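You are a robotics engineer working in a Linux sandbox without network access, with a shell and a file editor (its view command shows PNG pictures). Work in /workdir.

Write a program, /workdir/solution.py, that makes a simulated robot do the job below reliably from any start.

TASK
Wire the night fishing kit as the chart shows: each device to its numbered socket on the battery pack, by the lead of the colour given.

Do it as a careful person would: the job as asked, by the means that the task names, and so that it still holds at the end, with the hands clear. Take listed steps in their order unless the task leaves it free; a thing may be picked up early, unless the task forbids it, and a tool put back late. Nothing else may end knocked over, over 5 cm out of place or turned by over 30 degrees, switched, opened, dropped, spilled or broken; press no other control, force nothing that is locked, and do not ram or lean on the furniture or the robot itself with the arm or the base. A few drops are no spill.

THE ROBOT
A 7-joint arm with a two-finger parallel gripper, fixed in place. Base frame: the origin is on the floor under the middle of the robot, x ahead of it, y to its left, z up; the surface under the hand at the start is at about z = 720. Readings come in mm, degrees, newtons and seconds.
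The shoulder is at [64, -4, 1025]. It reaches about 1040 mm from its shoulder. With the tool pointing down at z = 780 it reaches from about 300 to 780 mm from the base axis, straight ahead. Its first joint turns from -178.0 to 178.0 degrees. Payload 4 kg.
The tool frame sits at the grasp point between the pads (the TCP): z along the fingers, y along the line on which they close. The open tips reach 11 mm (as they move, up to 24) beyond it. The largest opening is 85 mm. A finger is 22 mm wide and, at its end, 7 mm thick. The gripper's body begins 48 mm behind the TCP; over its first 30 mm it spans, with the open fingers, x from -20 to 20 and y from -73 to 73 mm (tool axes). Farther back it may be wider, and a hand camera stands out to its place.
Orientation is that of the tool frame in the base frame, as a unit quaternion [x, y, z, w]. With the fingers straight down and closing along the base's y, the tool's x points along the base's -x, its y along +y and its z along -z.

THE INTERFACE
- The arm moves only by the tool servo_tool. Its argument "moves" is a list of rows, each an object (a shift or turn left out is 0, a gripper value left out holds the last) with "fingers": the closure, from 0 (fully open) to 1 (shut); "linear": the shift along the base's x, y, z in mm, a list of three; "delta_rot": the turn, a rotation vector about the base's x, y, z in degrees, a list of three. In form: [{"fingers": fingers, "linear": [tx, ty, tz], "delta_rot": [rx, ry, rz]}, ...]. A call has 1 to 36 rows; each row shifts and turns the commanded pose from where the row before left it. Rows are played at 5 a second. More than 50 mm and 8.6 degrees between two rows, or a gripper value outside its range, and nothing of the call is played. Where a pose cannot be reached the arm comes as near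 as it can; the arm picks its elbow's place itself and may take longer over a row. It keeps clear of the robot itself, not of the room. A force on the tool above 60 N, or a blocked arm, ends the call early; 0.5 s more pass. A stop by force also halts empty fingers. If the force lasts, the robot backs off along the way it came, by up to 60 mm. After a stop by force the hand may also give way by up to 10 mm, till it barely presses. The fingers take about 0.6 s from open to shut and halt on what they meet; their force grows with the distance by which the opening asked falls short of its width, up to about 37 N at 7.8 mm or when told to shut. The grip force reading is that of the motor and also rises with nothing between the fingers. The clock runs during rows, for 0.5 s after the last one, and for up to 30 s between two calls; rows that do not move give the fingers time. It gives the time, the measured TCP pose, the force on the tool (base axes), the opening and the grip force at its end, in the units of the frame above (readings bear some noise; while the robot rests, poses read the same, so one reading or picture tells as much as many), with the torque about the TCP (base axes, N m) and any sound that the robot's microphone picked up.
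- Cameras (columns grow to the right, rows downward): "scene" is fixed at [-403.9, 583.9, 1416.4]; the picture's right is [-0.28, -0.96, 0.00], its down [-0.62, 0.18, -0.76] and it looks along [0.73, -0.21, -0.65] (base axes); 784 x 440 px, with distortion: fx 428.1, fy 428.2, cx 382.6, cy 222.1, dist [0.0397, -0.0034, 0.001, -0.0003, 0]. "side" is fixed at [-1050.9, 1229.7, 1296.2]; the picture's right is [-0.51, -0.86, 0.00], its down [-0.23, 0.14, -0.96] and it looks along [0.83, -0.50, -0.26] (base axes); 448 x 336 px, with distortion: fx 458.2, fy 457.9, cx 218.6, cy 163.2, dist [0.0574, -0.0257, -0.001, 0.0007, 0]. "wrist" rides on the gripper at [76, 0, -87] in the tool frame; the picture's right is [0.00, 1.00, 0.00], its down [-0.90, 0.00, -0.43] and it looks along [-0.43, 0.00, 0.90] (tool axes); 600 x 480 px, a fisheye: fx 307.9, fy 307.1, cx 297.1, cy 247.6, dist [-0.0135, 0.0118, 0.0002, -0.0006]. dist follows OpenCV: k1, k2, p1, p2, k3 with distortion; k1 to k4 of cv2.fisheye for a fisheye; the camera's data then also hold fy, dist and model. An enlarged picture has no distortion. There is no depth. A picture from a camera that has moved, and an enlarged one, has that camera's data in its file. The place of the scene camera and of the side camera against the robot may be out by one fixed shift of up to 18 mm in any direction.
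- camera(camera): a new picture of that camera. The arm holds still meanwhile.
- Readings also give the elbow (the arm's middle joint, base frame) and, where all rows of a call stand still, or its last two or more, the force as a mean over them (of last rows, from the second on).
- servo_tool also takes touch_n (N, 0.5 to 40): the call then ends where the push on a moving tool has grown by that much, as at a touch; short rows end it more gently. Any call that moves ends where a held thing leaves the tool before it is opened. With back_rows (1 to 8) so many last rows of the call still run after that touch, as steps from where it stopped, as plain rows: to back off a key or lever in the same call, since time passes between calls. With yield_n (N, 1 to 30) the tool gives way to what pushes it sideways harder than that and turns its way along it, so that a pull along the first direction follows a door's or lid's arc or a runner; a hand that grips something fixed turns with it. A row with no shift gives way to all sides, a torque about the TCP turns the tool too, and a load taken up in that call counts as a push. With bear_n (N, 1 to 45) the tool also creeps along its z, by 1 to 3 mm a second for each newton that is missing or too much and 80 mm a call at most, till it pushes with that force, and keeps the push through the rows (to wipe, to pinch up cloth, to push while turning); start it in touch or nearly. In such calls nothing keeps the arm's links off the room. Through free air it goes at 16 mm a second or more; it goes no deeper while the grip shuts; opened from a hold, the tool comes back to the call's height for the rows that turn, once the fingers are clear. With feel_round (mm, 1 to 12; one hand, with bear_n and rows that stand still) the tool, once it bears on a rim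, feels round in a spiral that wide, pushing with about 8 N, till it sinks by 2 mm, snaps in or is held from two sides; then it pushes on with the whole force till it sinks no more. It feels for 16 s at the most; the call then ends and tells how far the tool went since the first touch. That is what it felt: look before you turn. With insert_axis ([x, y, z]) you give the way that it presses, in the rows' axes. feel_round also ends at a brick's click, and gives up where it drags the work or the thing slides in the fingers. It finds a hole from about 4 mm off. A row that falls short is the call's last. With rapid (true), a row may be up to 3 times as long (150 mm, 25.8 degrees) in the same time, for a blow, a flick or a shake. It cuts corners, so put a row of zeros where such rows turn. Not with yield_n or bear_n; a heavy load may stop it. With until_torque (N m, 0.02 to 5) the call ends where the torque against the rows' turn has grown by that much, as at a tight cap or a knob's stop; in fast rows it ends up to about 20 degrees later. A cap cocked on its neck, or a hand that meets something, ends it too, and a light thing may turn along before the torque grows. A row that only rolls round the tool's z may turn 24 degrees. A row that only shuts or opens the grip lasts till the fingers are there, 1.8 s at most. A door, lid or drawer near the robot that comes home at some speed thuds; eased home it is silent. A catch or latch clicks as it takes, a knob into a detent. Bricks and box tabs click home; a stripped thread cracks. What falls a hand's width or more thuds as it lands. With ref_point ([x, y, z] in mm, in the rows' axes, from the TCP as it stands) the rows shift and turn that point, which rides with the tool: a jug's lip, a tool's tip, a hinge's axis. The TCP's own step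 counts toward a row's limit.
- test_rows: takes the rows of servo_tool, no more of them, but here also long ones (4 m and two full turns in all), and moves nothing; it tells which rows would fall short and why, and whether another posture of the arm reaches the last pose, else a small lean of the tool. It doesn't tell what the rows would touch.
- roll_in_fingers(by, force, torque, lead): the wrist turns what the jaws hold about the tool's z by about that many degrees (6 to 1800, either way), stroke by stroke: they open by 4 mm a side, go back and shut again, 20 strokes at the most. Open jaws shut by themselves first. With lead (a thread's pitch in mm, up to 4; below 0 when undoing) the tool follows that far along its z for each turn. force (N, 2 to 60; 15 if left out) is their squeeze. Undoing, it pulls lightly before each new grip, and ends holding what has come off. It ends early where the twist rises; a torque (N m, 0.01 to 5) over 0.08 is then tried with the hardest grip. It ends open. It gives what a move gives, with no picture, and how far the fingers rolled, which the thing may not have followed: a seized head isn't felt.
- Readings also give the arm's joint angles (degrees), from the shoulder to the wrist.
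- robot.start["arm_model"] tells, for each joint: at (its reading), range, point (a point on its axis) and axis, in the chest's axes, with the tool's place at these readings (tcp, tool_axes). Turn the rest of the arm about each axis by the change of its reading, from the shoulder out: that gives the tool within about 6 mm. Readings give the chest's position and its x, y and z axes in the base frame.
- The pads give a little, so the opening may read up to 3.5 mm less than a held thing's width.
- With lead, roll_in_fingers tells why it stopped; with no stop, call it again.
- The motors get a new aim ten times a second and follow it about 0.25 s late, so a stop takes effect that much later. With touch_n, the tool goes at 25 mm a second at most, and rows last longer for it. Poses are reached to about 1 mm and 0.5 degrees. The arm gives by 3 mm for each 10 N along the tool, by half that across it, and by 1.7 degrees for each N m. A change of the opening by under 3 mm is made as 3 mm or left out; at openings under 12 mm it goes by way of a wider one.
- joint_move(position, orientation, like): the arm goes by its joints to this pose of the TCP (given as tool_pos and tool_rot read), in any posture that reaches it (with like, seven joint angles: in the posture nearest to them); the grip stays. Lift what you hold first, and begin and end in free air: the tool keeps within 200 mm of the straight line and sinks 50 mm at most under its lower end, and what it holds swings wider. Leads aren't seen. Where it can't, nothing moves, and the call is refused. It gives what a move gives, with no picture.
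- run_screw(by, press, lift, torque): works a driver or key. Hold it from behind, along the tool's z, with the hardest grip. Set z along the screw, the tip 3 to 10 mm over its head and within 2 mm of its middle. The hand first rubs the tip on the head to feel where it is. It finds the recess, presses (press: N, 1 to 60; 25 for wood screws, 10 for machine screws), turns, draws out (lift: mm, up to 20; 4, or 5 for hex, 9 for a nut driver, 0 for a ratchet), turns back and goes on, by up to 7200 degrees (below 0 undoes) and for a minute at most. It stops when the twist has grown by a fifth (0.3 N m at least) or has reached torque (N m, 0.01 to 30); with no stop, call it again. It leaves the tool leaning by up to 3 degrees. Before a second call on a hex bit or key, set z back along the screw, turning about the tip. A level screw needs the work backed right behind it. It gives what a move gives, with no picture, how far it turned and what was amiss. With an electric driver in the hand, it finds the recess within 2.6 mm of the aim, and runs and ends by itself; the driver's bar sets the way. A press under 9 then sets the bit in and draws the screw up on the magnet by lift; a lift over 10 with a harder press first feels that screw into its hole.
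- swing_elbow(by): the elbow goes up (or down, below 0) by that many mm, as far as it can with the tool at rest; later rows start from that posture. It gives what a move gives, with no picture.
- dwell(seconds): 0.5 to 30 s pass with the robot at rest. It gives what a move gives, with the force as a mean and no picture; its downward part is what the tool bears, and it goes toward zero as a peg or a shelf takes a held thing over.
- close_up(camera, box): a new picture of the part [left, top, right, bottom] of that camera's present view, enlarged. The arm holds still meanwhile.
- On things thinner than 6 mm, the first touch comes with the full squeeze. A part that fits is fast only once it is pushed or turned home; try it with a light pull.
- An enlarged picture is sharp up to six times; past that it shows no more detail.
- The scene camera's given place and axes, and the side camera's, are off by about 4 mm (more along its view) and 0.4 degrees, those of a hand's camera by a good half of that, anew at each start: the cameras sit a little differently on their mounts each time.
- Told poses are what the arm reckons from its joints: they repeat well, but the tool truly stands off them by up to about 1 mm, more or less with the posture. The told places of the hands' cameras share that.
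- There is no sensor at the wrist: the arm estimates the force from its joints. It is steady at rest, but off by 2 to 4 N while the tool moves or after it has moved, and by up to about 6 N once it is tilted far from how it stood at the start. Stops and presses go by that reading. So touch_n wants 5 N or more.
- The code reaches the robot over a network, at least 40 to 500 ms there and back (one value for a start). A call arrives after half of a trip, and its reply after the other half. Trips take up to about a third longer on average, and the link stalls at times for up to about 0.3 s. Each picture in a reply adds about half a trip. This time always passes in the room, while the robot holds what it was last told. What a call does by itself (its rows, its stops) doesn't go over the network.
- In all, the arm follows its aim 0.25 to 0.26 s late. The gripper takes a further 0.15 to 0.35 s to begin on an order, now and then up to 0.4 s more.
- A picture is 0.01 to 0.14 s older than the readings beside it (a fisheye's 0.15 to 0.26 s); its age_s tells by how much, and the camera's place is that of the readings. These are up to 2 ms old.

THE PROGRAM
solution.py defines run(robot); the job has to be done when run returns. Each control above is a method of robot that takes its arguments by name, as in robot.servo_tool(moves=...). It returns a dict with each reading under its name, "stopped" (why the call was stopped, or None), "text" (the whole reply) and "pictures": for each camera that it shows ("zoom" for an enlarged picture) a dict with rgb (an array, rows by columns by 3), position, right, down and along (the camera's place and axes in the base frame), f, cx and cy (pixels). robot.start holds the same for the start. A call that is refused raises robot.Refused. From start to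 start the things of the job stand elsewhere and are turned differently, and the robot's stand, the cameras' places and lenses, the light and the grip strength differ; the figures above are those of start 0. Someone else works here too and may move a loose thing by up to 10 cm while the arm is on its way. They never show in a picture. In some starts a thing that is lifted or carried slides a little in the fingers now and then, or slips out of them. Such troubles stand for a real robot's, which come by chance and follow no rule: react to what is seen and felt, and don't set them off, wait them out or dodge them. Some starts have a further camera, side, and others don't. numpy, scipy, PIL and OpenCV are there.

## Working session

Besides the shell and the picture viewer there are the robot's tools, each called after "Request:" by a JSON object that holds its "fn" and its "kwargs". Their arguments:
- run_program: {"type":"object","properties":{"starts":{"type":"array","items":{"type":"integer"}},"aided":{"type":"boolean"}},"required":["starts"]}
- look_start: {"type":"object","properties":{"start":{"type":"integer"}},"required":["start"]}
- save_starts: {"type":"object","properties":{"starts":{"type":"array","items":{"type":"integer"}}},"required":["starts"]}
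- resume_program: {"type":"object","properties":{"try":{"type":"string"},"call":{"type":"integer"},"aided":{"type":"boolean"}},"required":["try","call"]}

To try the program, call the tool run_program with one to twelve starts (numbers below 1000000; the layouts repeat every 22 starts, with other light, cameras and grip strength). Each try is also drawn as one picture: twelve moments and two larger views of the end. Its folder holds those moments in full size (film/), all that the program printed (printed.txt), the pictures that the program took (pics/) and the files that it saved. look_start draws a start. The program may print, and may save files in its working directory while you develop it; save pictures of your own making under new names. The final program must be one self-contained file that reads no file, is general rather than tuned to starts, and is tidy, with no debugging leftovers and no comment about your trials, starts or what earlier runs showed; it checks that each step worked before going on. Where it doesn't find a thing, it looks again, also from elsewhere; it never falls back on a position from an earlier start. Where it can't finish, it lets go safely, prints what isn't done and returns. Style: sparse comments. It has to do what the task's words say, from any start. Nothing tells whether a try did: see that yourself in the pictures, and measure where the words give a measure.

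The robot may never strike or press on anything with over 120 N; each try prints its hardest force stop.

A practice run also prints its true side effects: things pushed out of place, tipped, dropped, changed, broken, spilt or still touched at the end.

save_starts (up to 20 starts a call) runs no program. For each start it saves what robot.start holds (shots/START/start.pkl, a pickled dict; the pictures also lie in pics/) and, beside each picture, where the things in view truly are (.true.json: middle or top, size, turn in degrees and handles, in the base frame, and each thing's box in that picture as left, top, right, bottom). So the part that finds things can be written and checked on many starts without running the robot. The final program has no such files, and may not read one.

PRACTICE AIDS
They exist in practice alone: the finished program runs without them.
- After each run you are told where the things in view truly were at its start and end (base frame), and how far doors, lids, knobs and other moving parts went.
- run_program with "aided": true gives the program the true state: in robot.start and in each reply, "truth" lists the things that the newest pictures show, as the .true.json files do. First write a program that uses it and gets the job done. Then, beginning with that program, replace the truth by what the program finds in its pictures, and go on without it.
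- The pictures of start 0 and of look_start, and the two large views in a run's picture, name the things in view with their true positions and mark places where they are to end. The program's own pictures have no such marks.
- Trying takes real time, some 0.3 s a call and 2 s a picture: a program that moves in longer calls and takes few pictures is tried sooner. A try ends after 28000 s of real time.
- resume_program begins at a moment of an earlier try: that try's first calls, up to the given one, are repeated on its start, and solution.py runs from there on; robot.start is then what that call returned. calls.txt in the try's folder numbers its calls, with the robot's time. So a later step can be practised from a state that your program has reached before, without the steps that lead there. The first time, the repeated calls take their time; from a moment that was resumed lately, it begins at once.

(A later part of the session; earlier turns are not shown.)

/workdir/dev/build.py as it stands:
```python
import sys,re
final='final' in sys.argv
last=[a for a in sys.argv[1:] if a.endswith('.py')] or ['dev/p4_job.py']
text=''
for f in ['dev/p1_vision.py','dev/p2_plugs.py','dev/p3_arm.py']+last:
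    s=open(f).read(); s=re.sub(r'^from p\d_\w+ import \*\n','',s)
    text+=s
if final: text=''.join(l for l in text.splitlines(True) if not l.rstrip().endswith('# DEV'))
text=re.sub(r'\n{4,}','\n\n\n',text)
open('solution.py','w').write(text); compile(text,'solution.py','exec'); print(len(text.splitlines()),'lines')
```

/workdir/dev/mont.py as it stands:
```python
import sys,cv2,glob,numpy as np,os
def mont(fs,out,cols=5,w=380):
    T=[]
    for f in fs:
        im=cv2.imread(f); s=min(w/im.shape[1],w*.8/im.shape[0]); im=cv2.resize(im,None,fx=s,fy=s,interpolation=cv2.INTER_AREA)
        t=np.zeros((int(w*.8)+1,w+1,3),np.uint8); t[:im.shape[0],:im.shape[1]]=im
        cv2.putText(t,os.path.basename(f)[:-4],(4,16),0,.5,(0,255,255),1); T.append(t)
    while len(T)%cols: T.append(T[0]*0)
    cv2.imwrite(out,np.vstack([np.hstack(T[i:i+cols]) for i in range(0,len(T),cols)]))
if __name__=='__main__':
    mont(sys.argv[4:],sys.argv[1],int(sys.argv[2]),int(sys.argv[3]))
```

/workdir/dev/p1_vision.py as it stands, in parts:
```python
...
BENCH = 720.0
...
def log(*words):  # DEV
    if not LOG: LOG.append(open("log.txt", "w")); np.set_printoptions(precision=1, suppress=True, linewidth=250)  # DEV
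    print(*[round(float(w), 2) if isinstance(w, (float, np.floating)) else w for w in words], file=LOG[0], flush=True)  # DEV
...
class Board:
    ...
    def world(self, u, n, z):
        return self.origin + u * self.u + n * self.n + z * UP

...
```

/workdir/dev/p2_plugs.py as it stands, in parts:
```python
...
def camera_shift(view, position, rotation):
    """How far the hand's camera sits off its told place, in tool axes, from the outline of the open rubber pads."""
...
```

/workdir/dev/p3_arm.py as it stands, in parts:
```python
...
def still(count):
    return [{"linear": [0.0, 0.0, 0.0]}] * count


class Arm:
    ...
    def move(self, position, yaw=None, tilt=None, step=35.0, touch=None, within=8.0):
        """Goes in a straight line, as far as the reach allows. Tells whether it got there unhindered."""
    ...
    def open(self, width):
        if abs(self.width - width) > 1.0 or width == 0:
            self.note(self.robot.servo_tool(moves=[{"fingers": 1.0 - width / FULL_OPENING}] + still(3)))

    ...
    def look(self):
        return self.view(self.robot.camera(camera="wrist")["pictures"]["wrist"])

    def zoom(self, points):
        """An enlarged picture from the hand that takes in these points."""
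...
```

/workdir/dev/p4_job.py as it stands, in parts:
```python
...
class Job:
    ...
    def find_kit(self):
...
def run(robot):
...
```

```bash
cd /workdir && cut -c1-230 runs/010_start1/log.txt | grep -v "  pic" | head -230
```

```text
jump 0 [3.6, 21.8, -31.6, 91.9, -167.9, -69.6, -37.1]
pads [-0.6 -0.3 -0.7  0.3 -0.6 -1.4]
shift [-5.9  2.4  4.2] 1.0
sockets [[-281.6, -169.3, -67.2, -23.3, 20.7, 64.6, 163.6, 272.7], [-0.0, 0.0, 0.0, 0.0, 0.0, -0.0, 0.0, -0.0], [769.3, 769.6, 769.6, 769.9, 769.7, 769.9, 770.4, 771.1]]
READ a word on the chart or the board could not be made out
sockets [[-276.6, -165.1, -63.3, -19.5, 24.6, 68.6, 167.4, 277.4], [-0.0, 0.0, -0.0, 0.0, 0.0, 0.0, -0.0, -0.0], [769.4, 769.7, 769.9, 769.9, 770.0, 770.1, 770.2, 770.3]]
READ a word on the chart or the board could not be made out
sockets [[-277.0, -165.2, -63.4, -19.8, 24.2, 68.1, 167.1, 277.0], [0.0, 0.0, 0.0, -0.0, 0.0, -0.0, -0.0, -0.0], [769.6, 769.9, 770.1, 770.0, 770.0, 770.1, 770.1, 770.3]]
board [618.4 182.1   0. ] -0.03 {'green': [-63, 167], 'blue': [-20, -277], 'white': [24, 277], 'red': [68, -165]}
SURVEY t 76.4 {'g': '--', 'b': '--', 'w': '--', 'r': '--'} ['g(-263,-124,-21,q1.00)', 'g(-127,-174,-23,q0.99)', 'b(-204,-98,9,q1.00)', 'b(-62,-76,8,q1.00)', 'w(158,-96,-13,q0.95)', 'w(18,-67,-9,q0.93)', 'r(211,-168,-3,q1.00)', 'r(
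MOVE white [ 18.  -67.4 726.5] -> [ 24.2   0.  770. ]
  seen [ 17.1 -66.7 726.6] yaw -11.16 pitch -2.24 q 1.0
    truth-fit [ 0.3  0.  -0.6] z 726.0 tilt 90 fitpitch -2.24 yaw -0.81
  grip [-6.6  0.  20.2] tilt 9.99 w 25 cost 0 True
  down [ 0.4 -0.2  0.2] [0.0, -1.6, 0.7]
  shut 12.8 21.9 [0.0, -1.8, 0.6]
  hold [ 0.4  0.  -0. ] pitch -1.03 q 1.0
    truth-fit [-0.2  0.1  0.5] z 727.0 tilt 90 fitpitch -1.04 yaw -0.39
  hold [0.2 0.  0.2] pitch 0.19 q 1.0
    truth-fit [ 0.3 -0.3  0.6] z 801.0 tilt 91 fitpitch 0.26 yaw 0.2
  hold [ 0.1 -0.  -0.3] pitch -1.21 q 1.0
    truth-fit [-0.3 -0.5  0.7] z 770.0 tilt 91 fitpitch -1.06 yaw 0.22
  PUSH tilt 7.23 [-0.3, 0.2, -0.3] ['t: 114.9', 'the tool went since the first touch: [9.0, 0.4, 1.4]', 'heard: snap', 'stopped in row 5: it sank and bears again, or is held from t']
  gap [ 1.9  0.4 -0.3]
  seated [0.1 0.2 0. ] q 0.97
    truth-fit [ 1.4 -0.1  0. ] z 770.0 tilt 90 fitpitch -0.01 yaw -0.04
SURVEY t 129.6 {'g': '--', 'b': '--', 'w': 'X-', 'r': '--'} ['g(-127,-175,-22,q1.00)', 'g(-263,-124,-20,q1.00)', 'b(-204,-99,9,q1.00)', 'b(-62,-77,7,q1.00)', 'w(159,-97,-12,q1.00)', 'r(212,-169,-3,q1.00)', 'r(356,-178,-6,q0.89)']
MOVE blue [-62.5 -76.6 726.5] -> [-19.7   0.  770. ]
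  seen [-62.5 -76.  726.5] yaw 8.51 pitch -2.36 q 1.0
    truth-fit [ 1.5  0.1 -0.4] z 726.0 tilt 90 fitpitch -2.36 yaw 0.52
  grip [-6.6 -0.  20.2] tilt 9.99 w 25 cost 0 True
  down [-0.   0.3  0.2] [0.2, -1.2, 0.1]
  shut 13.2 22.3 [0.3, -1.2, 0.2]
  hold [ 0.1  0.  -0.1] pitch -0.88 q 0.94
    truth-fit [ 0.4 -0.1  0.6] z 727.0 tilt 90 fitpitch -0.89 yaw -0.09
  hold [0.7 0.  0.1] pitch -1.92 q 1.0
    truth-fit [0.4 0.  0. ] z 800.0 tilt 92 fitpitch -1.58 yaw -0.24
  hold [-0.4  0.  -0.3] pitch 1.24 q 1.0
    truth-fit [ 0.9 -0.4  0.4] z 770.0 tilt 95 fitpitch 1.15 yaw -0.13
  PUSH tilt 5.96 [-0.5, 0.0, -1.2] ['t: 169.1', 'the tool went since the first touch: [8.9, 0.5, 1.9]', 'heard: snap', 'stopped in row 5: it sank and bears again, or is held from t']
  gap [ 1.1  0.2 -0.3]
  seated [1.1 0.4 0. ] q 1.0
    truth-fit [ 0.5 -0.2  0. ] z 770.0 tilt 90 fitpitch -0.01 yaw 0.02
SURVEY t 183.8 {'g': '--', 'b': 'X-', 'w': 'X-', 'r': '--'} ['g(-263,-124,-21,q1.00)', 'g(-126,-175,-22,q1.00)', 'b(-204,-98,9,q1.00)', 'w(159,-96,-13,q0.96)', 'r(212,-168,-4,q1.00)', 'r(356,-177,-5,q0.96)']
MOVE blue [-204.2  -98.4  726.5] -> [-277.     0.   769.6]
  seen [-205.   -98.4  726.7] yaw 7.59 pitch -4.12 q 1.0
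    truth-fit [ 0.9 -0.2 -0.6] z 726.0 tilt 90 fitpitch -4.12 yaw 0.44
  grip [-6.6 -0.  20.2] tilt 9.99 w 25 cost 0 True
  down [ 0.4 -0.4 -0.1] [-1.0, -0.9, 0.4]
  shut 12.8 21.6 [-0.9, -1.1, 0.7]
  hold [ 0.4 -0.  -0. ] pitch -1.05 q 0.87
    truth-fit [ 0.6  0.  -0.5] z 726.0 tilt 90 fitpitch -1.06 yaw -0.19
  hold [1.  0.  0.3] pitch -3.41 q 0.89
    truth-fit [0.5 0.2 0.5] z 800.0 tilt 91 fitpitch -3.34 yaw -0.35
  hold [-0.3  0.  -0.3] pitch 0.62 q 0.77
    truth-fit [ 0.7  0.3 -0.1] z 769.0 tilt 94 fitpitch 0.39 yaw 0.34
  PUSH tilt 7.34 [-1.2, -0.1, -0.2] ['t: 232.4', 'the tool went since the first touch: [10.0, -0.1, 2.4]', 'heard: snap', 'stopped in row 5: it sank and bears again, or is held from t']
  gap [1.  0.5 0.5]
  seated [ 0.9  0.5 -0. ] q 1.0
    truth-fit [0.4 0.4 0.4] z 770.0 tilt 90 fitpitch -0.01 yaw 0.79
SURVEY t 246.6 {'g': '--', 'b': 'XX', 'w': 'X-', 'r': '--'} ['g(-188,-116,11,q1.00)', 'g(-263,-125,-21,q1.00)', 'w(158,-96,-13,q0.96)', 'r(211,-168,-4,q1.00)', 'r(355,-178,-5,q0.96)']
MOVE white [158.4 -96.  726.5] -> [277.    0.  770.3]
  seen [158.2 -95.9 727.1] yaw -10.74 pitch -3.32 q 0.99
    truth-fit [ 0.6  0.1 -1.1] z 726.0 tilt 90 fitpitch -3.32 yaw -0.23
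  grip [-6.6  0.  20.2] tilt 9.99 w 25 cost 0 True
  down [-0.4 -0.   0.6] [-0.7, -1.0, 0.4]
  shut 13.2 21.5 [-0.7, -1.0, 0.5]
  hold [ 0.8 -0.   0. ] pitch -0.82 q 0.77
    truth-fit [-0.4  0.2  0.5] z 727.0 tilt 90 fitpitch -0.83 yaw -0.04
  hold [-0.1 -0.  -0.5] pitch -1.33 q 0.86
    truth-fit [-0.3 -0.1 -0. ] z 800.0 tilt 90 fitpitch -1.51 yaw 0.24
  hold [ 0.1 -0.  -0.1] pitch 0.09 q 0.92
    truth-fit [-0.9 -0.   1. ] z 771.0 tilt 92 fitpitch 0.43 yaw -0.31
  PUSH tilt 7.22 [-2.3, -0.4, 0.6] ['t: 290.9', 'the tool went since the first touch: [8.6, 0.0, 0.9]', 'heard: snap', 'stopped in row 5: it sank and bears again, or is held from t']
  gap [ 2.   0.1 -0.4]
  seated [0.1 0.3 0. ] q 1.0
    truth-fit [ 0.6 -0.4  0.7] z 771.0 tilt 88 fitpitch -0.01 yaw -0.03
SURVEY t 305.2 {'g': '--', 'b': 'XX', 'w': 'XX', 'r': '--'} ['g(-187,-115,10,q1.00)', 'g(-263,-124,-21,q1.00)', 'r(211,-169,-3,q1.00)', 'r(355,-178,-6,q0.90)']
MOVE red [ 211.3 -168.5  726.5] -> [-165.2    0.   769.9]
  seen [ 211.  -167.5  726.8] yaw -3.12 pitch -2.85 q 1.0
    truth-fit [ 1.3 -0.2 -0.8] z 726.0 tilt 90 fitpitch -2.85 yaw -0.85
  grip [-6.6  0.  20.2] tilt 9.99 w 25 cost 0 True
  FELL SHORT [0.1 0.1 0.6] 0.16 [-18.0, 37.1, -18.3, 127.9, -119.3, -12.5, -58.4] []
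  down [-0.6 -0.4  0.2] [-0.4, 0.4, 0.2]
  shut 13.2 22.1 [-0.2, 0.4, 0.5]
  hold [ 0.9 -0.   0. ] pitch -0.95 q 0.97
    truth-fit [0.1 0.5 0.5] z 727.0 tilt 90 fitpitch -0.96 yaw 0.01
  hold [-0.1 -0.  -0.3] pitch -0.68 q 0.98
    truth-fit [-0.6 -0.3  1.2] z 801.0 tilt 91 fitpitch -0.6 yaw -0.11
  hold [0.4 0.  0.2] pitch -0.11 q 0.94
    truth-fit [-0.6  0.   1.1] z 771.0 tilt 92 fitpitch 0.09 yaw 0.34
  PUSH tilt 7.22 [-1.4, -1.3, 0.0] ['t: 367.3', 'the tool went since the first touch: [8.8, 0.6, 1.4]', 'heard: snap', 'stopped in row 5: it sank and bears again, or is held from t']
  gap [2.2 0.5 0.2]
  seated [0.8 0.6 0. ] q 1.0
    truth-fit [0.7 0.1 1.1] z 771.0 tilt 88 fitpitch -0.02 yaw -0.02
SURVEY t 381.6 {'g': '--', 'b': 'XX', 'w': 'XX', 'r': '-X'} ['g(-187,-115,10,q1.00)', 'g(-263,-124,-21,q1.00)', 'r(120,-201,-87,q0.85)']
MOVE red [ 119.9 -200.6  726.5] -> [ 68.1   0.  770.1]
  seen [ 123.2 -198.9  726.6] yaw -88.1 pitch -3.25 q 1.0
    truth-fit [-1.   0.6 -0.7] z 726.0 tilt 90 fitpitch -3.25 yaw -0.87
  grip [-6.6  0.  20.2] tilt 9.99 w 21 cost 8 True
  FELL SHORT [-0.2 -0.6  0.4] 0.19 [5.0, 39.5, -18.4, 119.4, -138.8, -32.7, -145.5] []
  down [-0.4 -0.4  0.4] [-0.9, 0.2, -0.4]
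  shut 12.8 22.1 [-0.9, 0.2, -0.4]
  hold [ 0.2  0.  -0. ] pitch -0.6 q 0.73
    truth-fit [-1.2 -0.   0.5] z 727.0 tilt 90 fitpitch -0.61 yaw -0.23
  hold [-0.6  0.  -1. ] pitch -1.13 q 1.0
    truth-fit [-1.  -0.2  1.1] z 800.0 tilt 91 fitpitch -1.18 yaw -0.09
  hold [0.5 0.  0.3] pitch -0.23 q 0.97
    truth-fit [-1.  -0.1  0.9] z 771.0 tilt 92 fitpitch 0.1 yaw -0.04
  PUSH tilt 7.68 [-0.2, 0.0, -0.6] ['t: 428.6', 'the tool went since the first touch: [9.4, 0.2, 0.9]', 'heard: snap', 'stopped in row 5: it sank and bears again, or is held from t']
  gap [ 2.8  0.2 -0.4]
  seated [0.9 0.4 0. ] q 1.0
    truth-fit [ 0.7 -0.3  0.9] z 771.0 tilt 88 fitpitch -0.01 yaw 0.07
SURVEY t 443.1 {'g': '--', 'b': 'XX', 'w': 'XX', 'r': 'XX'} ['g(-188,-115,10,q1.00)', 'g(-263,-125,-21,q1.00)']
MOVE green [-187.7 -115.2  726.5] -> [167.1   0.  770.1]
  seen [-188.3 -114.8  726.5] yaw 9.77 pitch -6.16 q 1.0
    truth-fit [1.3 0.3 0.7] z 727.0 tilt 87 fitpitch -6.16 yaw 0.27
  grip [-7.  -0.5 22.6] tilt 3.84 w 25 cost 40 True
  down [ 0.  -0.6 -0.1] [0.3, 0.5, -0.5]
  shut 13.2 21.8 [0.3, 0.5, -0.4]
  hold [1.2 0.  0.2] pitch 0.33 q 1.0
    truth-fit [-0.1 -0.2  0.5] z 727.0 tilt 88 fitpitch -5.83 yaw 0.26
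  hold [ 0.2 -0.   0.2] pitch 0.35 q 0.99
    truth-fit [-0.1  0.1  0. ] z 800.0 tilt 94 fitpitch 0.24 yaw 0.26
  hold [ 0.1  0.  -0. ] pitch 0.45 q 0.99
    truth-fit [-0.5 -0.6 -0.2] z 770.0 tilt 94 fitpitch 0.57 yaw 0.25
  PUSH tilt 4.01 [-0.8, 0.1, -0.6] ['t: 501.3', 'the tool went since the first touch: [9.2, 0.0, 1.3]', 'heard: snap', 'stopped in row 5: it sank and bears again, or is held from t']
  gap [ 1.9  0.1 -0.4]
  seated [ 0.9 -0.   0. ] q 1.0
    truth-fit [ 0.8 -0.  -0.1] z 770.0 tilt 89 fitpitch -0.01 yaw -0.05
SURVEY t 515.5 {'g': '-X', 'b': 'XX', 'w': 'XX', 'r': 'XX'} ['g(-124,-161,78,q0.98)']
MOVE green [-124.4 -160.8  726.5] -> [-63.4   0.  770.1]
  seen [-126.  -161.9  727.2] yaw 77.7 pitch -4.4 q 1.0
    truth-fit [ 1.4 -2.1 -1.1] z 726.0 tilt 90 fitpitch -4.4 yaw 0.34
  grip [-6.6  0.  20.2] tilt 9.99 w 25 cost 0 True
  down [-0.2  0.1  0.2] [0.0, 0.8, 0.4]
  shut 13.2 22.2 [0.2, 0.5, 0.7]
  hold [0. 0. 0.] pitch 0.13 q 0.11
    truth-fit [ 0.7 -0.5  0.5] z 727.0 tilt 90 fitpitch 0.12 yaw -0.25
TROUBLE the plug has shifted in the fingers
SURVEY t 555.7 {'g': '-X', 'b': 'XX', 'w': 'XX', 'r': 'XX'} ['g(-125,-163,79,q1.00)']
MOVE green [-124.9 -163.   726.5] -> [-63.4   0.  770.1]
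  seen [-126.2 -163.5  726.5] yaw 78.04 pitch -4.54 q 1.0
    truth-fit [ 1.  -1.8 -0.5] z 726.0 tilt 90 fitpitch -4.54 yaw 1.0
  grip [-6.6  0.  20.2] tilt 9.99 w 25 cost 0 True
  down [-0.5  0.3  0.4] [-0.3, -0.4, 0.7]
  shut 13.2 21.3 [-0.2, -0.4, 1.1]
  hold [0. 0. 0.] pitch 0.25 q 0.07
    truth-fit [ 1.1 -0.5  0.5] z 727.0 tilt 90 fitpitch 0.24 yaw -0.41
TROUBLE the plug has shifted in the fingers
SURVEY t 597.9 {'g': '-X', 'b': 'XX', 'w': 'XX', 'r': 'XX'} ['g(-125,-165,80,q1.00)']
MOVE green [-124.6 -165.   726.5] -> [-63.4   0.  770.1]
  seen [-125.5 -165.7  727.3] yaw 78.58 pitch -4.44 q 1.0
    truth-fit [ 1.8 -1.8 -1.2] z 726.0 tilt 90 fitpitch -4.44 yaw 0.45
  grip [-6.6  0.  20.2] tilt 9.99 w 25 cost 0 True
  down [ 0.2 -0.   0.2] [1.3, -0.2, 0.2]
  shut 13.2 21.8 [1.8, -0.6, 0.8]
  hold [0.4 0.  0.1] pitch 0.14 q 0.15
    truth-fit [ 0.9 -0.7  0.4] z 727.0 tilt 89 fitpitch 0.13 yaw -0.55
TROUBLE the plug has shifted in the fingers
SURVEY t 638.9 {'g': '-X', 'b': 'XX', 'w': 'XX', 'r': 'XX'} ['g(-124,-166,81,q0.99)']
UNTANGLE green hidden False [ -89.  -171.   744.6] 79.37 -> [ -40.  -195.   726.5]
  down [0.2 0.3 0.2] [-0.4, -0.5, 0.7]
  shut 3.2
SURVEY t 679.7 {'g': '-X', 'b': 'XX', 'w': 'XX', 'r': 'XX'} ['g(-52,-183,77,q0.97)']
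MOVE green [ -52.3 -183.   726.5] -> [-63.4   0.  770.1]
  seen [ -52.5 -183.   726.3] yaw 74.96 pitch -4.12 q 1.0
    truth-fit [ 0.7 -1.4 -0.3] z 726.0 tilt 90 fitpitch -4.12 yaw 1.07
  grip [-6.6  0.  20.2] tilt 9.99 w 25 cost 0 True
  down [ 0.5 -0.7  0.1] [0.4, 0.5, -0.6]
  shut 12.8 22.0 [0.5, 0.7, -0.8]
  hold [0.2 0.  0. ] pitch 0.14 q 0.15
    truth-fit [0.6 0.1 0.5] z 727.0 tilt 90 fitpitch 0.13 yaw 0.33
TROUBLE the plug has shifted in the fingers
SURVEY t 720.6 {'g': '-X', 'b': 'XX', 'w': 'XX', 'r': 'XX'} ['g(-52,-183,76,q1.00)']
MOVE green [ -52.2 -183.4  726.5] -> [-63.4   0.  770.1]
  seen [ -52.8 -184.1  726.2] yaw 74.97 pitch -3.61 q 1.0
    truth-fit [ 0.7 -2.5 -0.2] z 726.0 tilt 90 fitpitch -3.61 yaw 1.07
  grip [-6.6 -0.  20.2] tilt 9.99 w 25 cost 0 True
  down [0.2 0.3 0.2] [0.5, -1.7, 1.1]
  shut 13.2 22.1 [0.7, -1.7, 2.2]
  hold [0. 0. 0.] pitch 0.16 q 0.08
    truth-fit [ 0.5 -0.5  0.5] z 727.0 tilt 90 fitpitch 0.15 yaw 0.37
TROUBLE the plug has shifted in the fingers
SURVEY t 762.0 {'g': '-X', 'b': 'XX', 'w': 'XX', 'r': 'XX'} ['g(-53,-185,77,q0.98)']
MOVE green [ -52.9 -185.2  726.5] -> [-63.4   0.  770.1]
  seen [ -52.5 -185.7  727.3] yaw 74.83 pitch -4.22 q 1.0
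    truth-fit [ 1.  -2.  -1.3] z 726.0 tilt 90 fitpitch -4.22 yaw 1.2
  grip [-6.6  0.  20.2] tilt 9.99 w 25 cost 0 True
  down [ 0.2 -0.7  0.1] [0.1, -0.9, 0.3]
  shut 13.2 21.7 [-0.1, -0.7, 1.0]
  hold [0.3 0.  0.1] pitch 0.28 q 0.28
    truth-fit [ 1.1 -0.7  0.4] z 727.0 tilt 90 fitpitch 0.27 yaw 0.68
TROUBLE the plug has shifted in the fingers
SURVEY t 803.7 {'g': '-X', 'b': 'XX', 'w': 'XX', 'r': 'XX'} ['g(-53,-186,78,q0.96)']
UNTANGLE green hidden False [  -1.  -200.   744.6] 64.91 -> [  -1.  -200.   726.5]
  down [0.4 0.2 0. ] [1.2, -0.4, -0.3]
  shut 3.6
SURVEY t 845.5 {'g': '-X', 'b': 'XX', 'w': 'XX', 'r': 'XX'} ['g(22,-202,71,q0.97)']
MOVE green [  22.1 -201.7  726.5] -> [-63.4   0.  770.1]
  seen [  20.2 -201.8  726.8] yaw 69.55 pitch -3.64 q 1.0
    truth-fit [ 0.9 -2.2 -0.8] z 726.0 tilt 90 fitpitch -3.64 yaw 0.48
  grip [-6.6  0.  20.2] tilt 9.99 w 25 cost 0 True
  down [0.1 0.  0.2] [0.2, -1.2, 0.1]
  shut 12.8 21.9 [0.4, -1.1, 0.2]
  hold [-0.2  0.  -0. ] pitch 0.04 q 0.14
    truth-fit [ 1.2 -0.1  0.5] z 727.0 tilt 90 fitpitch 0.03 yaw -0.07
TROUBLE the plug has shifted in the fingers
SURVEY t 885.5 {'g': '-X', 'b': 'XX', 'w': 'XX', 'r': 'XX'} ['g(21,-203,71,q0.98)']
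MOVE green [  20.6 -203.1  726.5] -> [-63.4   0.  770.1]
  seen [  19.7 -203.2  726.8] yaw 69.41 pitch -4.18 q 1.0
    truth-fit [ 1.2 -1.4 -0.8] z 726.0 tilt 90 fitpitch -4.18 yaw 0.62
  grip [-6.6 -0.  20.2] tilt 9.99 w 25 cost 0 True
  down [-0.1 -0.1  0.3] [-0.3, 1.3, -0.5]
  shut 13.2 21.5 [-0.3, 1.2, -0.4]
  hold [-0.3  0.  -0. ] pitch 0.04 q 0.14
    truth-fit [ 1.1 -0.6  0.5] z 727.0 tilt 90 fitpitch 0.03 yaw 0.1
TROUBLE the plug has shifted in the fingers
```

```bash
cd /workdir && grep -n -B1 -A2 "q 0\.[0-4]" runs/010_start1/log.txt | grep pic | head; echo; cut -c1-230 runs/010_start11/log.txt | grep -B9 -E "TROUBLE" | head -90; ls runs/010_start1 | head -80 | tr '\n' ' '
```

```text
175-    pic 37
187-    pic 39
199-    pic 41
215-    pic 43
227-    pic 45
239-    pic 47
255-    pic 49
267-    pic 51

    pic 26
    truth-fit [-1.7 -1.5 -0.9] z 726.0 tilt 90 fitpitch -2.95 yaw -0.46
  grip [-7.2  0.  24. ] tilt 9.99 w 25 cost 40 True
  FELL SHORT [-0.1  0.8  0.1] 0.41 [28.8, 50.2, -27.9, 94.3, -135.0, -47.2, -115.8] []
  down [-0.7  0.2 -0.6] [0.1, 0.4, 2.3]
  shut 13.1 24.9 [0.3, 0.3, 1.6]
  hold [0.9 0.  0.1] pitch 0.41 q 0.07
    pic 27
    truth-fit [-2.5 -0.   0.4] z 727.0 tilt 90 fitpitch 0.4 yaw 0.27
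TROUBLE the plug has shifted in the fingers
--
  seen [ 128.2 -162.   726.6] yaw -79.81 pitch -1.69 q 1.0
    pic 28
    truth-fit [-1.3 -2.  -0.6] z 726.0 tilt 90 fitpitch -1.69 yaw -0.2
  grip [-6.6  0.  20.2] tilt 9.99 w 25 cost 0 True
  down [-0.8 -0.  -0.1] [-0.2, 0.1, 0.4]
  shut 12.8 24.7 [-0.4, 0.7, -0.1]
  hold [0.3 0.  0.1] pitch 0.27 q 0.14
    pic 29
    truth-fit [-2.1 -0.   0.5] z 727.0 tilt 90 fitpitch 0.26 yaw 0.16
TROUBLE the plug has shifted in the fingers
--
  seen [ 127.2 -160.5  727.7] yaw -79.73 pitch -2.57 q 1.0
    pic 30
    truth-fit [-0.8 -1.5 -1.7] z 726.0 tilt 90 fitpitch -2.57 yaw -0.28
  grip [-6.6  0.  20.2] tilt 9.99 w 18 cost 14 True
  down [-0.1 -0.5 -0.5] [-1.5, 0.6, 1.8]
  shut 13.1 24.9 [-1.3, 0.6, 2.0]
  hold [0.3 0.  0.1] pitch 0.21 q 0.07
    pic 31
    truth-fit [-1.7  0.5  0.5] z 727.0 tilt 91 fitpitch 0.2 yaw -0.56
TROUBLE the plug has shifted in the fingers
SURVEY t 471.3 {'g': '--', 'b': 'XX', 'w': 'XX', 'r': '-X'} ['g(-340,-200,34,q0.99)', 'g(-218,-122,32,q0.72)', 'r(126,-161,-81,q1.00)']
MOVE green [-218.  -122.1  726.5] -> [167.1  -0.  771. ]
TROUBLE the plug is hemmed in
SURVEY t 482.0 {'g': '--', 'b': 'XX', 'w': 'XX', 'r': '-X'} ['g(-341,-199,34,q0.95)', 'g(-219,-122,33,q0.71)', 'r(127,-161,-81,q1.00)']
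UNTANGLE red hidden False [  86.  -167.   744.6] -75.64 -> [  67.  -164.   726.5]
  down [0.1 0.2 0.1] [-0.9, 0.9, 1.1]
  shut 2.9
SURVEY t 520.5 {'g': '--', 'b': 'XX', 'w': 'XX', 'r': '-X'} ['g(-340,-200,34,q0.97)', 'g(-218,-122,32,q0.74)', 'r(51,-158,-70,q1.00)']
MOVE green [-217.9 -121.8  726.5] -> [167.1  -0.  771. ]
TROUBLE the plug is hemmed in
--
  seen [  49.5 -155.9  727.4] yaw -68.47 pitch -3.36 q 1.0
    pic 32
    truth-fit [-0.4 -1.1 -1.4] z 726.0 tilt 90 fitpitch -3.36 yaw -0.54
  grip [-6.6  0.  20.2] tilt 9.99 w 25 cost 0 True
  down [ 0.4  0.1 -0.5] [-0.9, 0.0, 1.6]
  shut 13.1 25.0 [-0.1, 0.7, 0.7]
  hold [0.7 0.  0.1] pitch 0.65 q 0.3
    pic 33
    truth-fit [-2.   0.   0.4] z 727.0 tilt 90 fitpitch 0.64 yaw 0.77
TROUBLE the plug has shifted in the fingers
SURVEY t 570.1 {'g': '--', 'b': 'XX', 'w': 'XX', 'r': '-X'} ['g(-341,-199,34,q0.96)', 'g(-218,-122,33,q0.71)', 'r(49,-156,-67,q1.00)']
MOVE green [-218.4 -121.9  726.5] -> [167.1  -0.  771. ]
TROUBLE the plug is hemmed in
calls.txt film film.png hold01.jpg hold02.jpg hold03.jpg hold04.jpg hold05.jpg hold06.jpg hold07.jpg hold08.jpg hold09.jpg hold10.jpg hold11.jpg hold12.jpg hold13.jpg hold14.jpg hold15.jpg hold16.jpg hold17.jpg hold18.jpg hold19.jpg hold20.jpg hold21.jpg hold22.jpg hold23.jpg hold24.jpg hold25.jpg hold26.jpg hold27.jpg hold28.jpg hold29.jpg hold30.jpg hold31.jpg hold32.jpg hold33.jpg hold34.jpg hold35.jpg hold36.jpg hold37.jpg hold38.jpg hold39.jpg hold40.jpg hold41.jpg hold42.jpg hold43.jpg hold44.jpg hold45.jpg hold46.jpg hold47.jpg hold48.jpg hold49.jpg hold50.jpg hold51.jpg log.txt pics printed.txt solution.py 
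```

```bash
cd /workdir && python3 dev/mont.py v/m.png 4 400 runs/010_start1/hold{36,37,43,33}.jpg runs/010_start11/hold{26,27,29,33}.jpg
```

```text
(no output)
```

View /workdir/v/m.png

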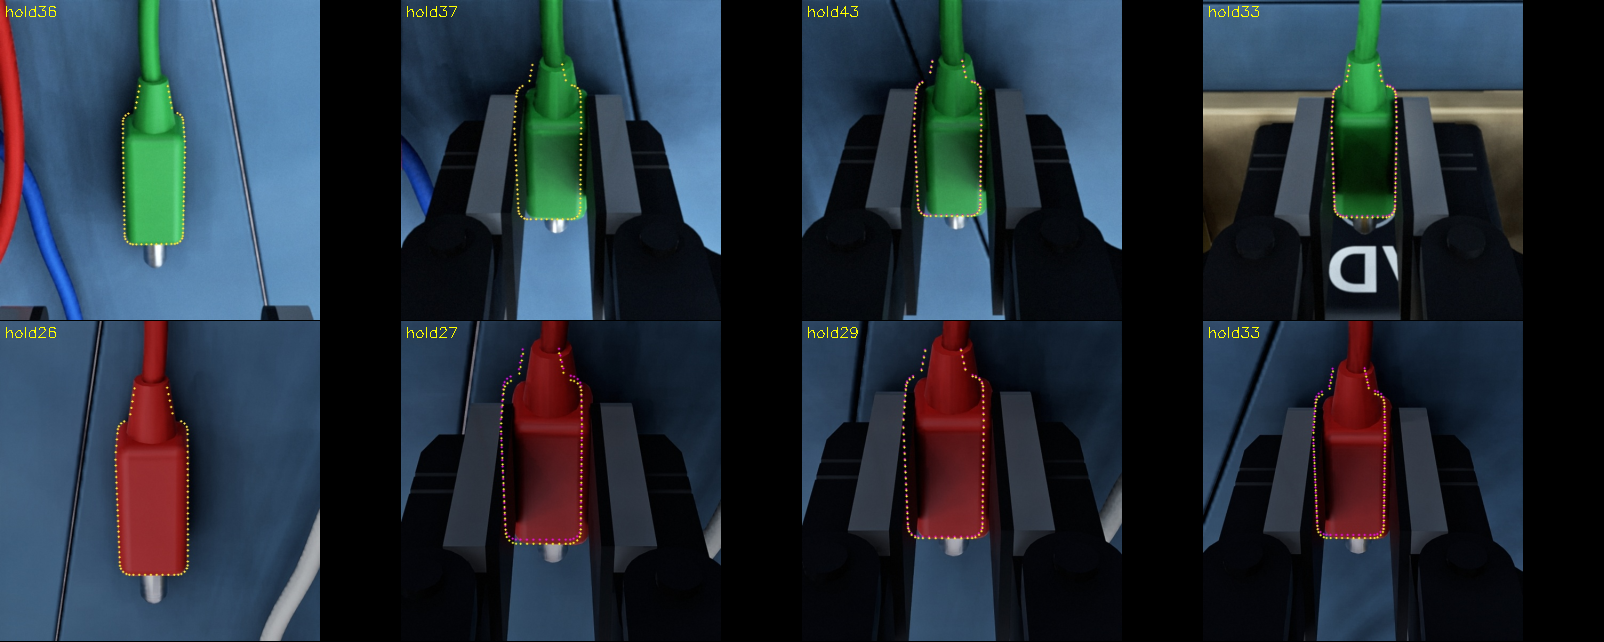

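```bash
cd /workdir && ls runs/010_start1/pics | head -8; ls runs/010_start1/pics | wc -l; cat runs/010_start1/pics/$(ls runs/010_start1/pics | grep json | sed -n 20p); sed -n 1,5p runs/010_start1/calls.txt; ls dev/x1.py dev/x2.py; sed -n 1,40p dev/x2.py
```

```text
000_scene.json
000_scene.png
000_side.json
000_side.png
000_wrist.json
000_wrist.png
004_zoom.json
004_zoom.png
416
{"position": [451.6, -29.6, 903.8], "right": [-0.0065, 1.0, -0.0043], "down": [0.6353, 0.0074, 0.7723], "along": [0.7723, 0.0022, -0.6353], "f": 415.2, "cx": 304.6, "cy": 281.0, "age_s": 0.237}1 11.0 s joint_move
2 13.0 s servo_tool
3 13.1 s close_up
4 15.0 s servo_tool
5 17.4 s servo_tool
dev/x1.py
dev/x2.py
from p3_arm import *


def run(robot):
    arm = Arm(robot)
    s, b = find_board([View(robot.start["pictures"]["scene"])], np.arange(-100, 101, 1.5), 4.0)
    arm.facing = b.yaw
    def jm(p, yaw, tilt, like):
        try:
            r = arm.note(robot.joint_move(position=p.tolist(), orientation=tool_frame(yaw, tilt).as_quat().tolist(), **({"like": like} if like else {})))
            log("ok", r["t"], r["joint angles"]); return True
        except robot.Refused as e:
            log("refused", str(e)[:300]); return False
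    log(robot.start["joint angles"], b.yaw, b.origin)
    p = b.world(0, -170, 1000); az = yaw_of(p)
    flipped = [az - 15, 30, -35, 90, -160, -70, -35]
    # stepwise: straight wrist, roll, bend the other way
    for tilt in (0,):
        jm(p, b.yaw, 0, robot.start["joint angles"])
        jm(p, b.yaw, 25, [az - 15, 20, -35, 110, 60, 40, 110])
        jm(p, b.yaw, 45, [az, 10, 0, 125, 0, 10, 170])
        jm(p, b.yaw, 45, [az, 10, 10, 125, -90, -10, -90])
        jm(p, b.yaw, 0, flipped)
```

```bash
cd /workdir && cat > dev/x3.py <<'EOF'
from p3_arm import *
import re
EOF
python3 - <<'EOF'
s=open('/workdir/dev/p4_job.py').read()
s=s[:s.index('def run(robot):')]
s+='''def run(robot):
    job = Job(robot)
    job.find_kit()
    arm, board = job.arm, job.board
    log("first shift", arm.shift)
    arm.shift = np.zeros(3)
    for u, z, yaw, tilt in ((0,130,0,0),(0,130,45,0),(0,130,90,0),(0,130,150,0),(0,130,0,0),(0,130,-45,0),(0,130,-90,0),(0,130,-135,0),(0,130,0,25),(0,130,0,-20),(-250,130,0,0),(250,130,0,0),(0,230,0,0)):
        arm.move(board.world(u, -170, BENCH + z), board.yaw + yaw, tilt)
        view = arm.zoom(arm.position + arm.rotation.apply([[0, 58, 0], [0, -58, 0]]))
        shift, quality = camera_shift(view, arm.position, arm.rotation)
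        v = arm.look()
        print_ = lambda a: np.round(a, 2).tolist()
        log(u, z, yaw, tilt, "told", print_(arm.rotation.inv().apply(v.position - arm.position)), print_(np.degrees(arm.rotation.inv().apply(v.axes[2]))), "shift", print_(shift), quality)
'''
open('/workdir/dev/x3.py','w').write(s)
EOF
python3 dev/build.py dev/x3.py
```

```text
1212 lines
```

Request:
{"fn": "run_program", "kwargs": {"starts": [1,11], "aided": true}}

```text
start 1: the program ran to its end; ended at 71 s after 49 calls; force stops 0; side effects: none; picture: runs/011_start1/film.png
truly, at the start (base frame, mm): blue lead middle [427.0, 299.0, 723.0]; blue plug middle [522.0, 387.0, 726.0], turned -81.0 degrees; blue plug middle [544.0, 245.0, 726.0], turned -81.0 degrees; red lead middle [340.0, -94.0, 723.0]; red plug middle [452.0, -29.0, 726.0], turned -94.0 degrees; red plug middle [442.0, -173.0, 726.0], turned -94.0 degrees; green lead middle [371.0, 416.0, 724.0]; green plug middle [496.0, 446.0, 726.0], turned -111.0 degrees; green plug middle [445.0, 310.0, 727.0], turned -112.0 degrees; white lead middle [433.0, 116.0, 723.0]; white plug middle [552.0, 165.0, 726.0], turned -102.0 degrees; white plug middle [523.0, 24.0, 726.0], turned -102.0 degrees
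truly, at the end (base frame, mm): blue lead middle [427.0, 299.0, 723.0]; blue plug middle [522.0, 387.0, 726.0], turned -81.0 degrees; blue plug middle [544.0, 245.0, 726.0], turned -81.0 degrees; red lead middle [340.0, -94.0, 723.0]; red plug middle [452.0, -29.0, 726.0], turned -94.0 degrees; red plug middle [442.0, -173.0, 726.0], turned -94.0 degrees; green lead middle [371.0, 416.0, 724.0]; green plug middle [496.0, 446.0, 726.0], turned -111.0 degrees; green plug middle [445.0, 310.0, 727.0], turned -112.0 degrees; white lead middle [433.0, 116.0, 723.0]; white plug middle [552.0, 165.0, 726.0], turned -102.0 degrees; white plug middle [523.0, 24.0, 726.0], turned -102.0 degrees

start 11: the program ran to its end; ended at 68 s after 49 calls; force stops 0; side effects: none; picture: runs/011_start11/film.png
truly, at the start (base frame, mm): blue lead middle [290.0, 395.0, 723.0]; blue plug middle [355.0, 507.0, 726.0], turned -64.0 degrees; blue plug middle [417.0, 377.0, 726.0], turned -64.0 degrees; red lead middle [452.0, 243.0, 724.0]; red plug middle [500.0, 364.0, 726.0], turned -54.0 degrees; red plug middle [580.0, 244.0, 726.0], turned -56.0 degrees; green lead middle [151.0, 511.0, 723.0]; green plug middle [104.0, 631.0, 726.0], turned -13.0 degrees; green plug middle [244.0, 600.0, 726.0], turned -13.0 degrees; white lead middle [468.0, 301.0, 723.0]; white plug middle [495.0, 428.0, 726.0], turned -45.0 degrees; white plug middle [595.0, 325.0, 726.0], turned -46.0 degrees
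truly, at the end (base frame, mm): blue lead middle [290.0, 395.0, 723.0]; blue plug middle [355.0, 507.0, 726.0], turned -64.0 degrees; blue plug middle [417.0, 377.0, 726.0], turned -64.0 degrees; red lead middle [452.0, 243.0, 724.0]; red plug middle [500.0, 364.0, 726.0], turned -54.0 degrees; red plug middle [580.0, 244.0, 726.0], turned -56.0 degrees; green lead middle [151.0, 511.0, 723.0]; green plug middle [104.0, 631.0, 726.0], turned -13.0 degrees; green plug middle [244.0, 600.0, 726.0], turned -13.0 degrees; white lead middle [468.0, 301.0, 723.0]; white plug middle [495.0, 428.0, 726.0], turned -45.0 degrees; white plug middle [595.0, 325.0, 726.0], turned -46.0 degrees
```

```bash
cd /workdir && grep -v pads runs/011_start*/log.txt | cut -c1-200; grep pads runs/011_start1/log.txt
```

```text
runs/011_start1/log.txt:jump 0 [2.9, 21.9, -32.4, 91.8, -167.8, -69.8, -37.4]
runs/011_start1/log.txt:shift [-5.9  2.4  4.3] 1.0
runs/011_start1/log.txt:first shift [-5.9  2.4  4.3]
runs/011_start1/log.txt:0 130 0 0 told [76.2, -0.9, -86.3] [-24.65, -0.11, 51.72] shift [-5.97, 2.39, 3.5] 0.97
runs/011_start1/log.txt:0 130 45 0 told [76.97, -0.22, -86.84] [-24.62, -0.09, 51.73] shift [-6.81, 1.66, 3.78] 0.93
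runs/011_start1/log.txt:0 130 90 0 told [76.3, 0.64, -86.8] [-24.61, -0.05, 51.74] shift [-6.19, 0.69, 3.92] 1.0
runs/011_start1/log.txt:0 130 150 0 told [75.33, 1.15, -86.99] [-24.55, 0.05, 51.77] shift [-5.49, -0.05, 3.93] 0.8
runs/011_start1/log.txt:0 130 0 0 told [76.75, -0.85, -86.61] [-24.66, 0.0, 51.72] shift [-6.5, 2.07, 3.92] 0.97
runs/011_start1/log.txt:0 130 -45 0 told [75.54, -1.29, -86.65] [-24.69, -0.03, 51.71] shift [-5.19, 2.66, 3.86] 0.94
runs/011_start1/log.txt:0 130 -90 0 told [74.52, -0.99, -86.59] [-24.65, 0.11, 51.72] shift [-4.34, 2.03, 3.94] 1.0
runs/011_start1/log.txt:0 130 -135 0 told [74.35, 0.12, -86.78] [-24.69, 0.07, 51.71] shift [-4.25, 1.0, 4.16] 0.81
runs/011_start1/log.txt:0 130 0 25 told [76.44, -0.72, -86.97] [-24.74, -0.12, 51.68] shift [-6.21, 2.24, -2.8] 0.4
runs/011_start1/log.txt:0 130 0 -20 told [76.52, -0.79, -86.33] [-24.77, -0.1, 51.67] shift [-6.05, 2.27, 3.69] 1.0
runs/011_start1/log.txt:-250 130 0 0 told [76.16, -1.12, -86.5] [-24.66, -0.07, 51.72] shift [-5.9, 2.49, 3.79] 0.97
runs/011_start1/log.txt:250 130 0 0 told [76.67, -0.93, -86.75] [-24.7, -0.05, 51.7] shift [-6.35, 2.29, 4.12] 0.98
runs/011_start1/log.txt:0 230 0 0 told [76.15, -1.07, -86.6] [-24.66, -0.03, 51.72] shift [-5.75, 2.32, 3.74] 0.56
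runs/011_start11/log.txt:jump 0 [25.3, 39.3, -50.9, 72.6, -150.3, -81.3, -28.4]
runs/011_start11/log.txt:shift [-4.2  2.   0.9] 0.98
runs/011_start11/log.txt:first shift [-4.2  2.   0.9]
runs/011_start11/log.txt:0 130 0 0 told [75.15, -1.14, -86.6] [-24.52, 0.0, 51.78] shift [-4.38, 2.34, 1.03] 0.99
runs/011_start11/log.txt:0 130 45 0 told [76.36, -1.26, -86.52] [-24.68, 0.03, 51.71] shift [-5.47, 2.35, 1.01] 0.93
runs/011_start11/log.txt:0 130 90 0 told [76.86, -0.73, -86.84] [-24.66, 0.03, 51.72] shift [-5.93, 1.83, 1.33] 1.0
runs/011_start11/log.txt:0 130 150 0 told [77.34, 0.58, -86.68] [-24.66, 0.05, 51.72] shift [-6.41, 0.53, 1.22] 0.66
runs/011_start11/log.txt:0 130 0 0 told [75.3, -1.07, -86.8] [-24.56, 0.03, 51.76] shift [-4.45, 2.15, 1.26] 0.98
runs/011_start11/log.txt:0 130 -45 0 told [74.7, -0.03, -86.7] [-24.61, -0.07, 51.74] shift [-3.8, 1.34, 1.24] 0.95
runs/011_start11/log.txt:0 130 -90 0 told [74.98, 0.77, -86.37] [-24.72, -0.04, 51.69] shift [-3.93, 0.43, 1.08] 0.99
runs/011_start11/log.txt:0 130 -135 0 told [75.54, 1.37, -86.62] [-24.61, -0.02, 51.74] shift [-4.72, -0.13, 1.11] 0.96
runs/011_start11/log.txt:0 130 0 25 told [75.57, -1.05, -86.2] [-24.68, -0.05, 51.71] shift [-4.59, 2.3, 0.73] 0.51
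runs/011_start11/log.txt:0 130 0 -20 told [75.46, -1.61, -86.75] [-24.61, 0.01, 51.74] shift [-4.53, 2.71, 1.24] 0.99
runs/011_start11/log.txt:-250 130 0 0 told [75.33, -1.06, -86.72] [-24.59, -0.08, 51.75] shift [-4.45, 2.37, 1.11] 0.99
runs/011_start11/log.txt:250 130 0 0 told [75.78, -0.94, -86.44] [-24.68, -0.05, 51.71] shift [-4.78, 2.19, 1.06] 0.99
runs/011_start11/log.txt:0 230 0 0 told [75.33, -0.84, -86.3] [-24.68, -0.01, 51.71] shift [-4.31, 1.93, 0.88] 0.57
pads [-0.4 -0.5 -0.5  0.2 -0.6 -1.6]
pads [-0.5 -0.2 -0.6  0.3  0.6 -0.3]
pads [-0.4  0.1 -1.1  1.   0.2 -1.1]
pads [-0.3  0.  -0.6  0.4 -0.1 -0.9]
pads [ 0.4 -0.1  0.1 -0.   0.3 -0.4]
pads [-0.4 -0.2 -0.7  0.4  0.7 -0.3]
pads [-0.8  0.3 -0.6  0.2 -0.8 -0.9]
pads [-0.5 -0.1 -0.5  0.2 -0.5 -0.8]
pads [ -0.2   0.5  -0.6   0.3 -12.   -0. ]
pads [-1.7 -1.6 -4.9 -1.8 -2.1  0.9]
pads [-0.7 -0.6 -0.4  0.1 -1.1 -1.7]
pads [-0.5 -0.2 -0.7  0.4 -2.5 -1.2]
pads [-0.8 -0.  -0.6  0.5 -0.9 -2.3]
pads [  0.    0.2  -2.5  -4.  -10.9  -9.1]
```

```bash
cd /workdir && cat > dev/x4.py <<'EOF'
from p3_arm import *


def run(robot):
    arm = Arm(robot)
    for k in range(10):
        r = robot.servo_tool(moves=[{"linear": [20.0 * (-1) ** k, 0, 0]}] + still(4))
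        c = robot.camera(camera="wrist")
        log(r["tool_pos"], c["tool_pos"], np.array(c["pictures"]["wrist"]["position"]).tolist(), r["tool_rot"], c["pictures"]["wrist"]["along"], r["joint angles"], list(r["pictures"]))
    log(r["text"])
EOF
python3 dev/build.py dev/x4.py
```

```text
673 lines
```

Request:
{"fn": "run_program", "kwargs": {"starts": [1], "aided": true}}

```text
start 1: the program crashed; ended at 2 s after 2 calls; force stops 0; side effects: none; picture: runs/012_start1/film.png
truly, at the start (base frame, mm): blue lead middle [427.0, 299.0, 723.0]; blue plug middle [522.0, 387.0, 726.0], turned -81.0 degrees; blue plug middle [544.0, 245.0, 726.0], turned -81.0 degrees; red lead middle [340.0, -94.0, 723.0]; red plug middle [452.0, -29.0, 726.0], turned -94.0 degrees; red plug middle [442.0, -173.0, 726.0], turned -94.0 degrees; green lead middle [371.0, 416.0, 724.0]; green plug middle [496.0, 446.0, 726.0], turned -111.0 degrees; green plug middle [445.0, 310.0, 727.0], turned -112.0 degrees; white lead middle [433.0, 116.0, 723.0]; white plug middle [552.0, 165.0, 726.0], turned -102.0 degrees; white plug middle [523.0, 24.0, 726.0], turned -102.0 degrees
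truly, at the end (base frame, mm): blue lead middle [427.0, 299.0, 723.0]; blue plug middle [522.0, 387.0, 726.0], turned -81.0 degrees; blue plug middle [544.0, 245.0, 726.0], turned -81.0 degrees; red lead middle [340.0, -94.0, 723.0]; red plug middle [452.0, -29.0, 726.0], turned -94.0 degrees; red plug middle [442.0, -173.0, 726.0], turned -94.0 degrees; green lead middle [371.0, 416.0, 724.0]; green plug middle [496.0, 446.0, 726.0], turned -111.0 degrees; green plug middle [445.0, 310.0, 727.0], turned -112.0 degrees; white lead middle [433.0, 116.0, 723.0]; white plug middle [552.0, 165.0, 726.0], turned -102.0 degrees; white plug middle [523.0, 24.0, 726.0], turned -102.0 degrees
Traceback (most recent call last):
  File "solution.py", line 672, in run
    log(r["tool_pos"], c["tool_pos"], np.array(c["pictures"]["wrist"]["position"]).tolist(), r["tool_rot"], c["pictures"]["wrist"]["along"], r["joint angles"], list(r["pictures"]))
                       ~^^^^^^^^^^^^
KeyError: 'tool_pos'
```

```bash
cd /workdir && cat runs/012_start1/log.txt | cut -c1-260
```

```text
cat: runs/012_start1/log.txt: No such file or directory
```

```bash
cd /workdir && sed -i 's/c\["tool_pos"\], //' dev/x4.py && python3 dev/build.py dev/x4.py
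```

```text
673 lines
```

Request:
{"fn": "run_program", "kwargs": {"starts": [1], "aided": true}}

```text
start 1: the program ran to its end; ended at 18 s after 20 calls; force stops 0; side effects: none; picture: runs/013_start1/film.png
truly, at the start (base frame, mm): blue lead middle [427.0, 299.0, 723.0]; blue plug middle [522.0, 387.0, 726.0], turned -81.0 degrees; blue plug middle [544.0, 245.0, 726.0], turned -81.0 degrees; red lead middle [340.0, -94.0, 723.0]; red plug middle [452.0, -29.0, 726.0], turned -94.0 degrees; red plug middle [442.0, -173.0, 726.0], turned -94.0 degrees; green lead middle [371.0, 416.0, 724.0]; green plug middle [496.0, 446.0, 726.0], turned -111.0 degrees; green plug middle [445.0, 310.0, 727.0], turned -112.0 degrees; white lead middle [433.0, 116.0, 723.0]; white plug middle [552.0, 165.0, 726.0], turned -102.0 degrees; white plug middle [523.0, 24.0, 726.0], turned -102.0 degrees
truly, at the end (base frame, mm): blue lead middle [427.0, 299.0, 723.0]; blue plug middle [522.0, 387.0, 726.0], turned -81.0 degrees; blue plug middle [544.0, 245.0, 726.0], turned -81.0 degrees; red lead middle [340.0, -94.0, 723.0]; red plug middle [452.0, -29.0, 726.0], turned -94.0 degrees; red plug middle [442.0, -173.0, 726.0], turned -94.0 degrees; green lead middle [371.0, 416.0, 724.0]; green plug middle [496.0, 446.0, 726.0], turned -111.0 degrees; green plug middle [445.0, 310.0, 727.0], turned -112.0 degrees; white lead middle [433.0, 116.0, 723.0]; white plug middle [552.0, 165.0, 726.0], turned -102.0 degrees; white plug middle [523.0, 24.0, 726.0], turned -102.0 degrees
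```

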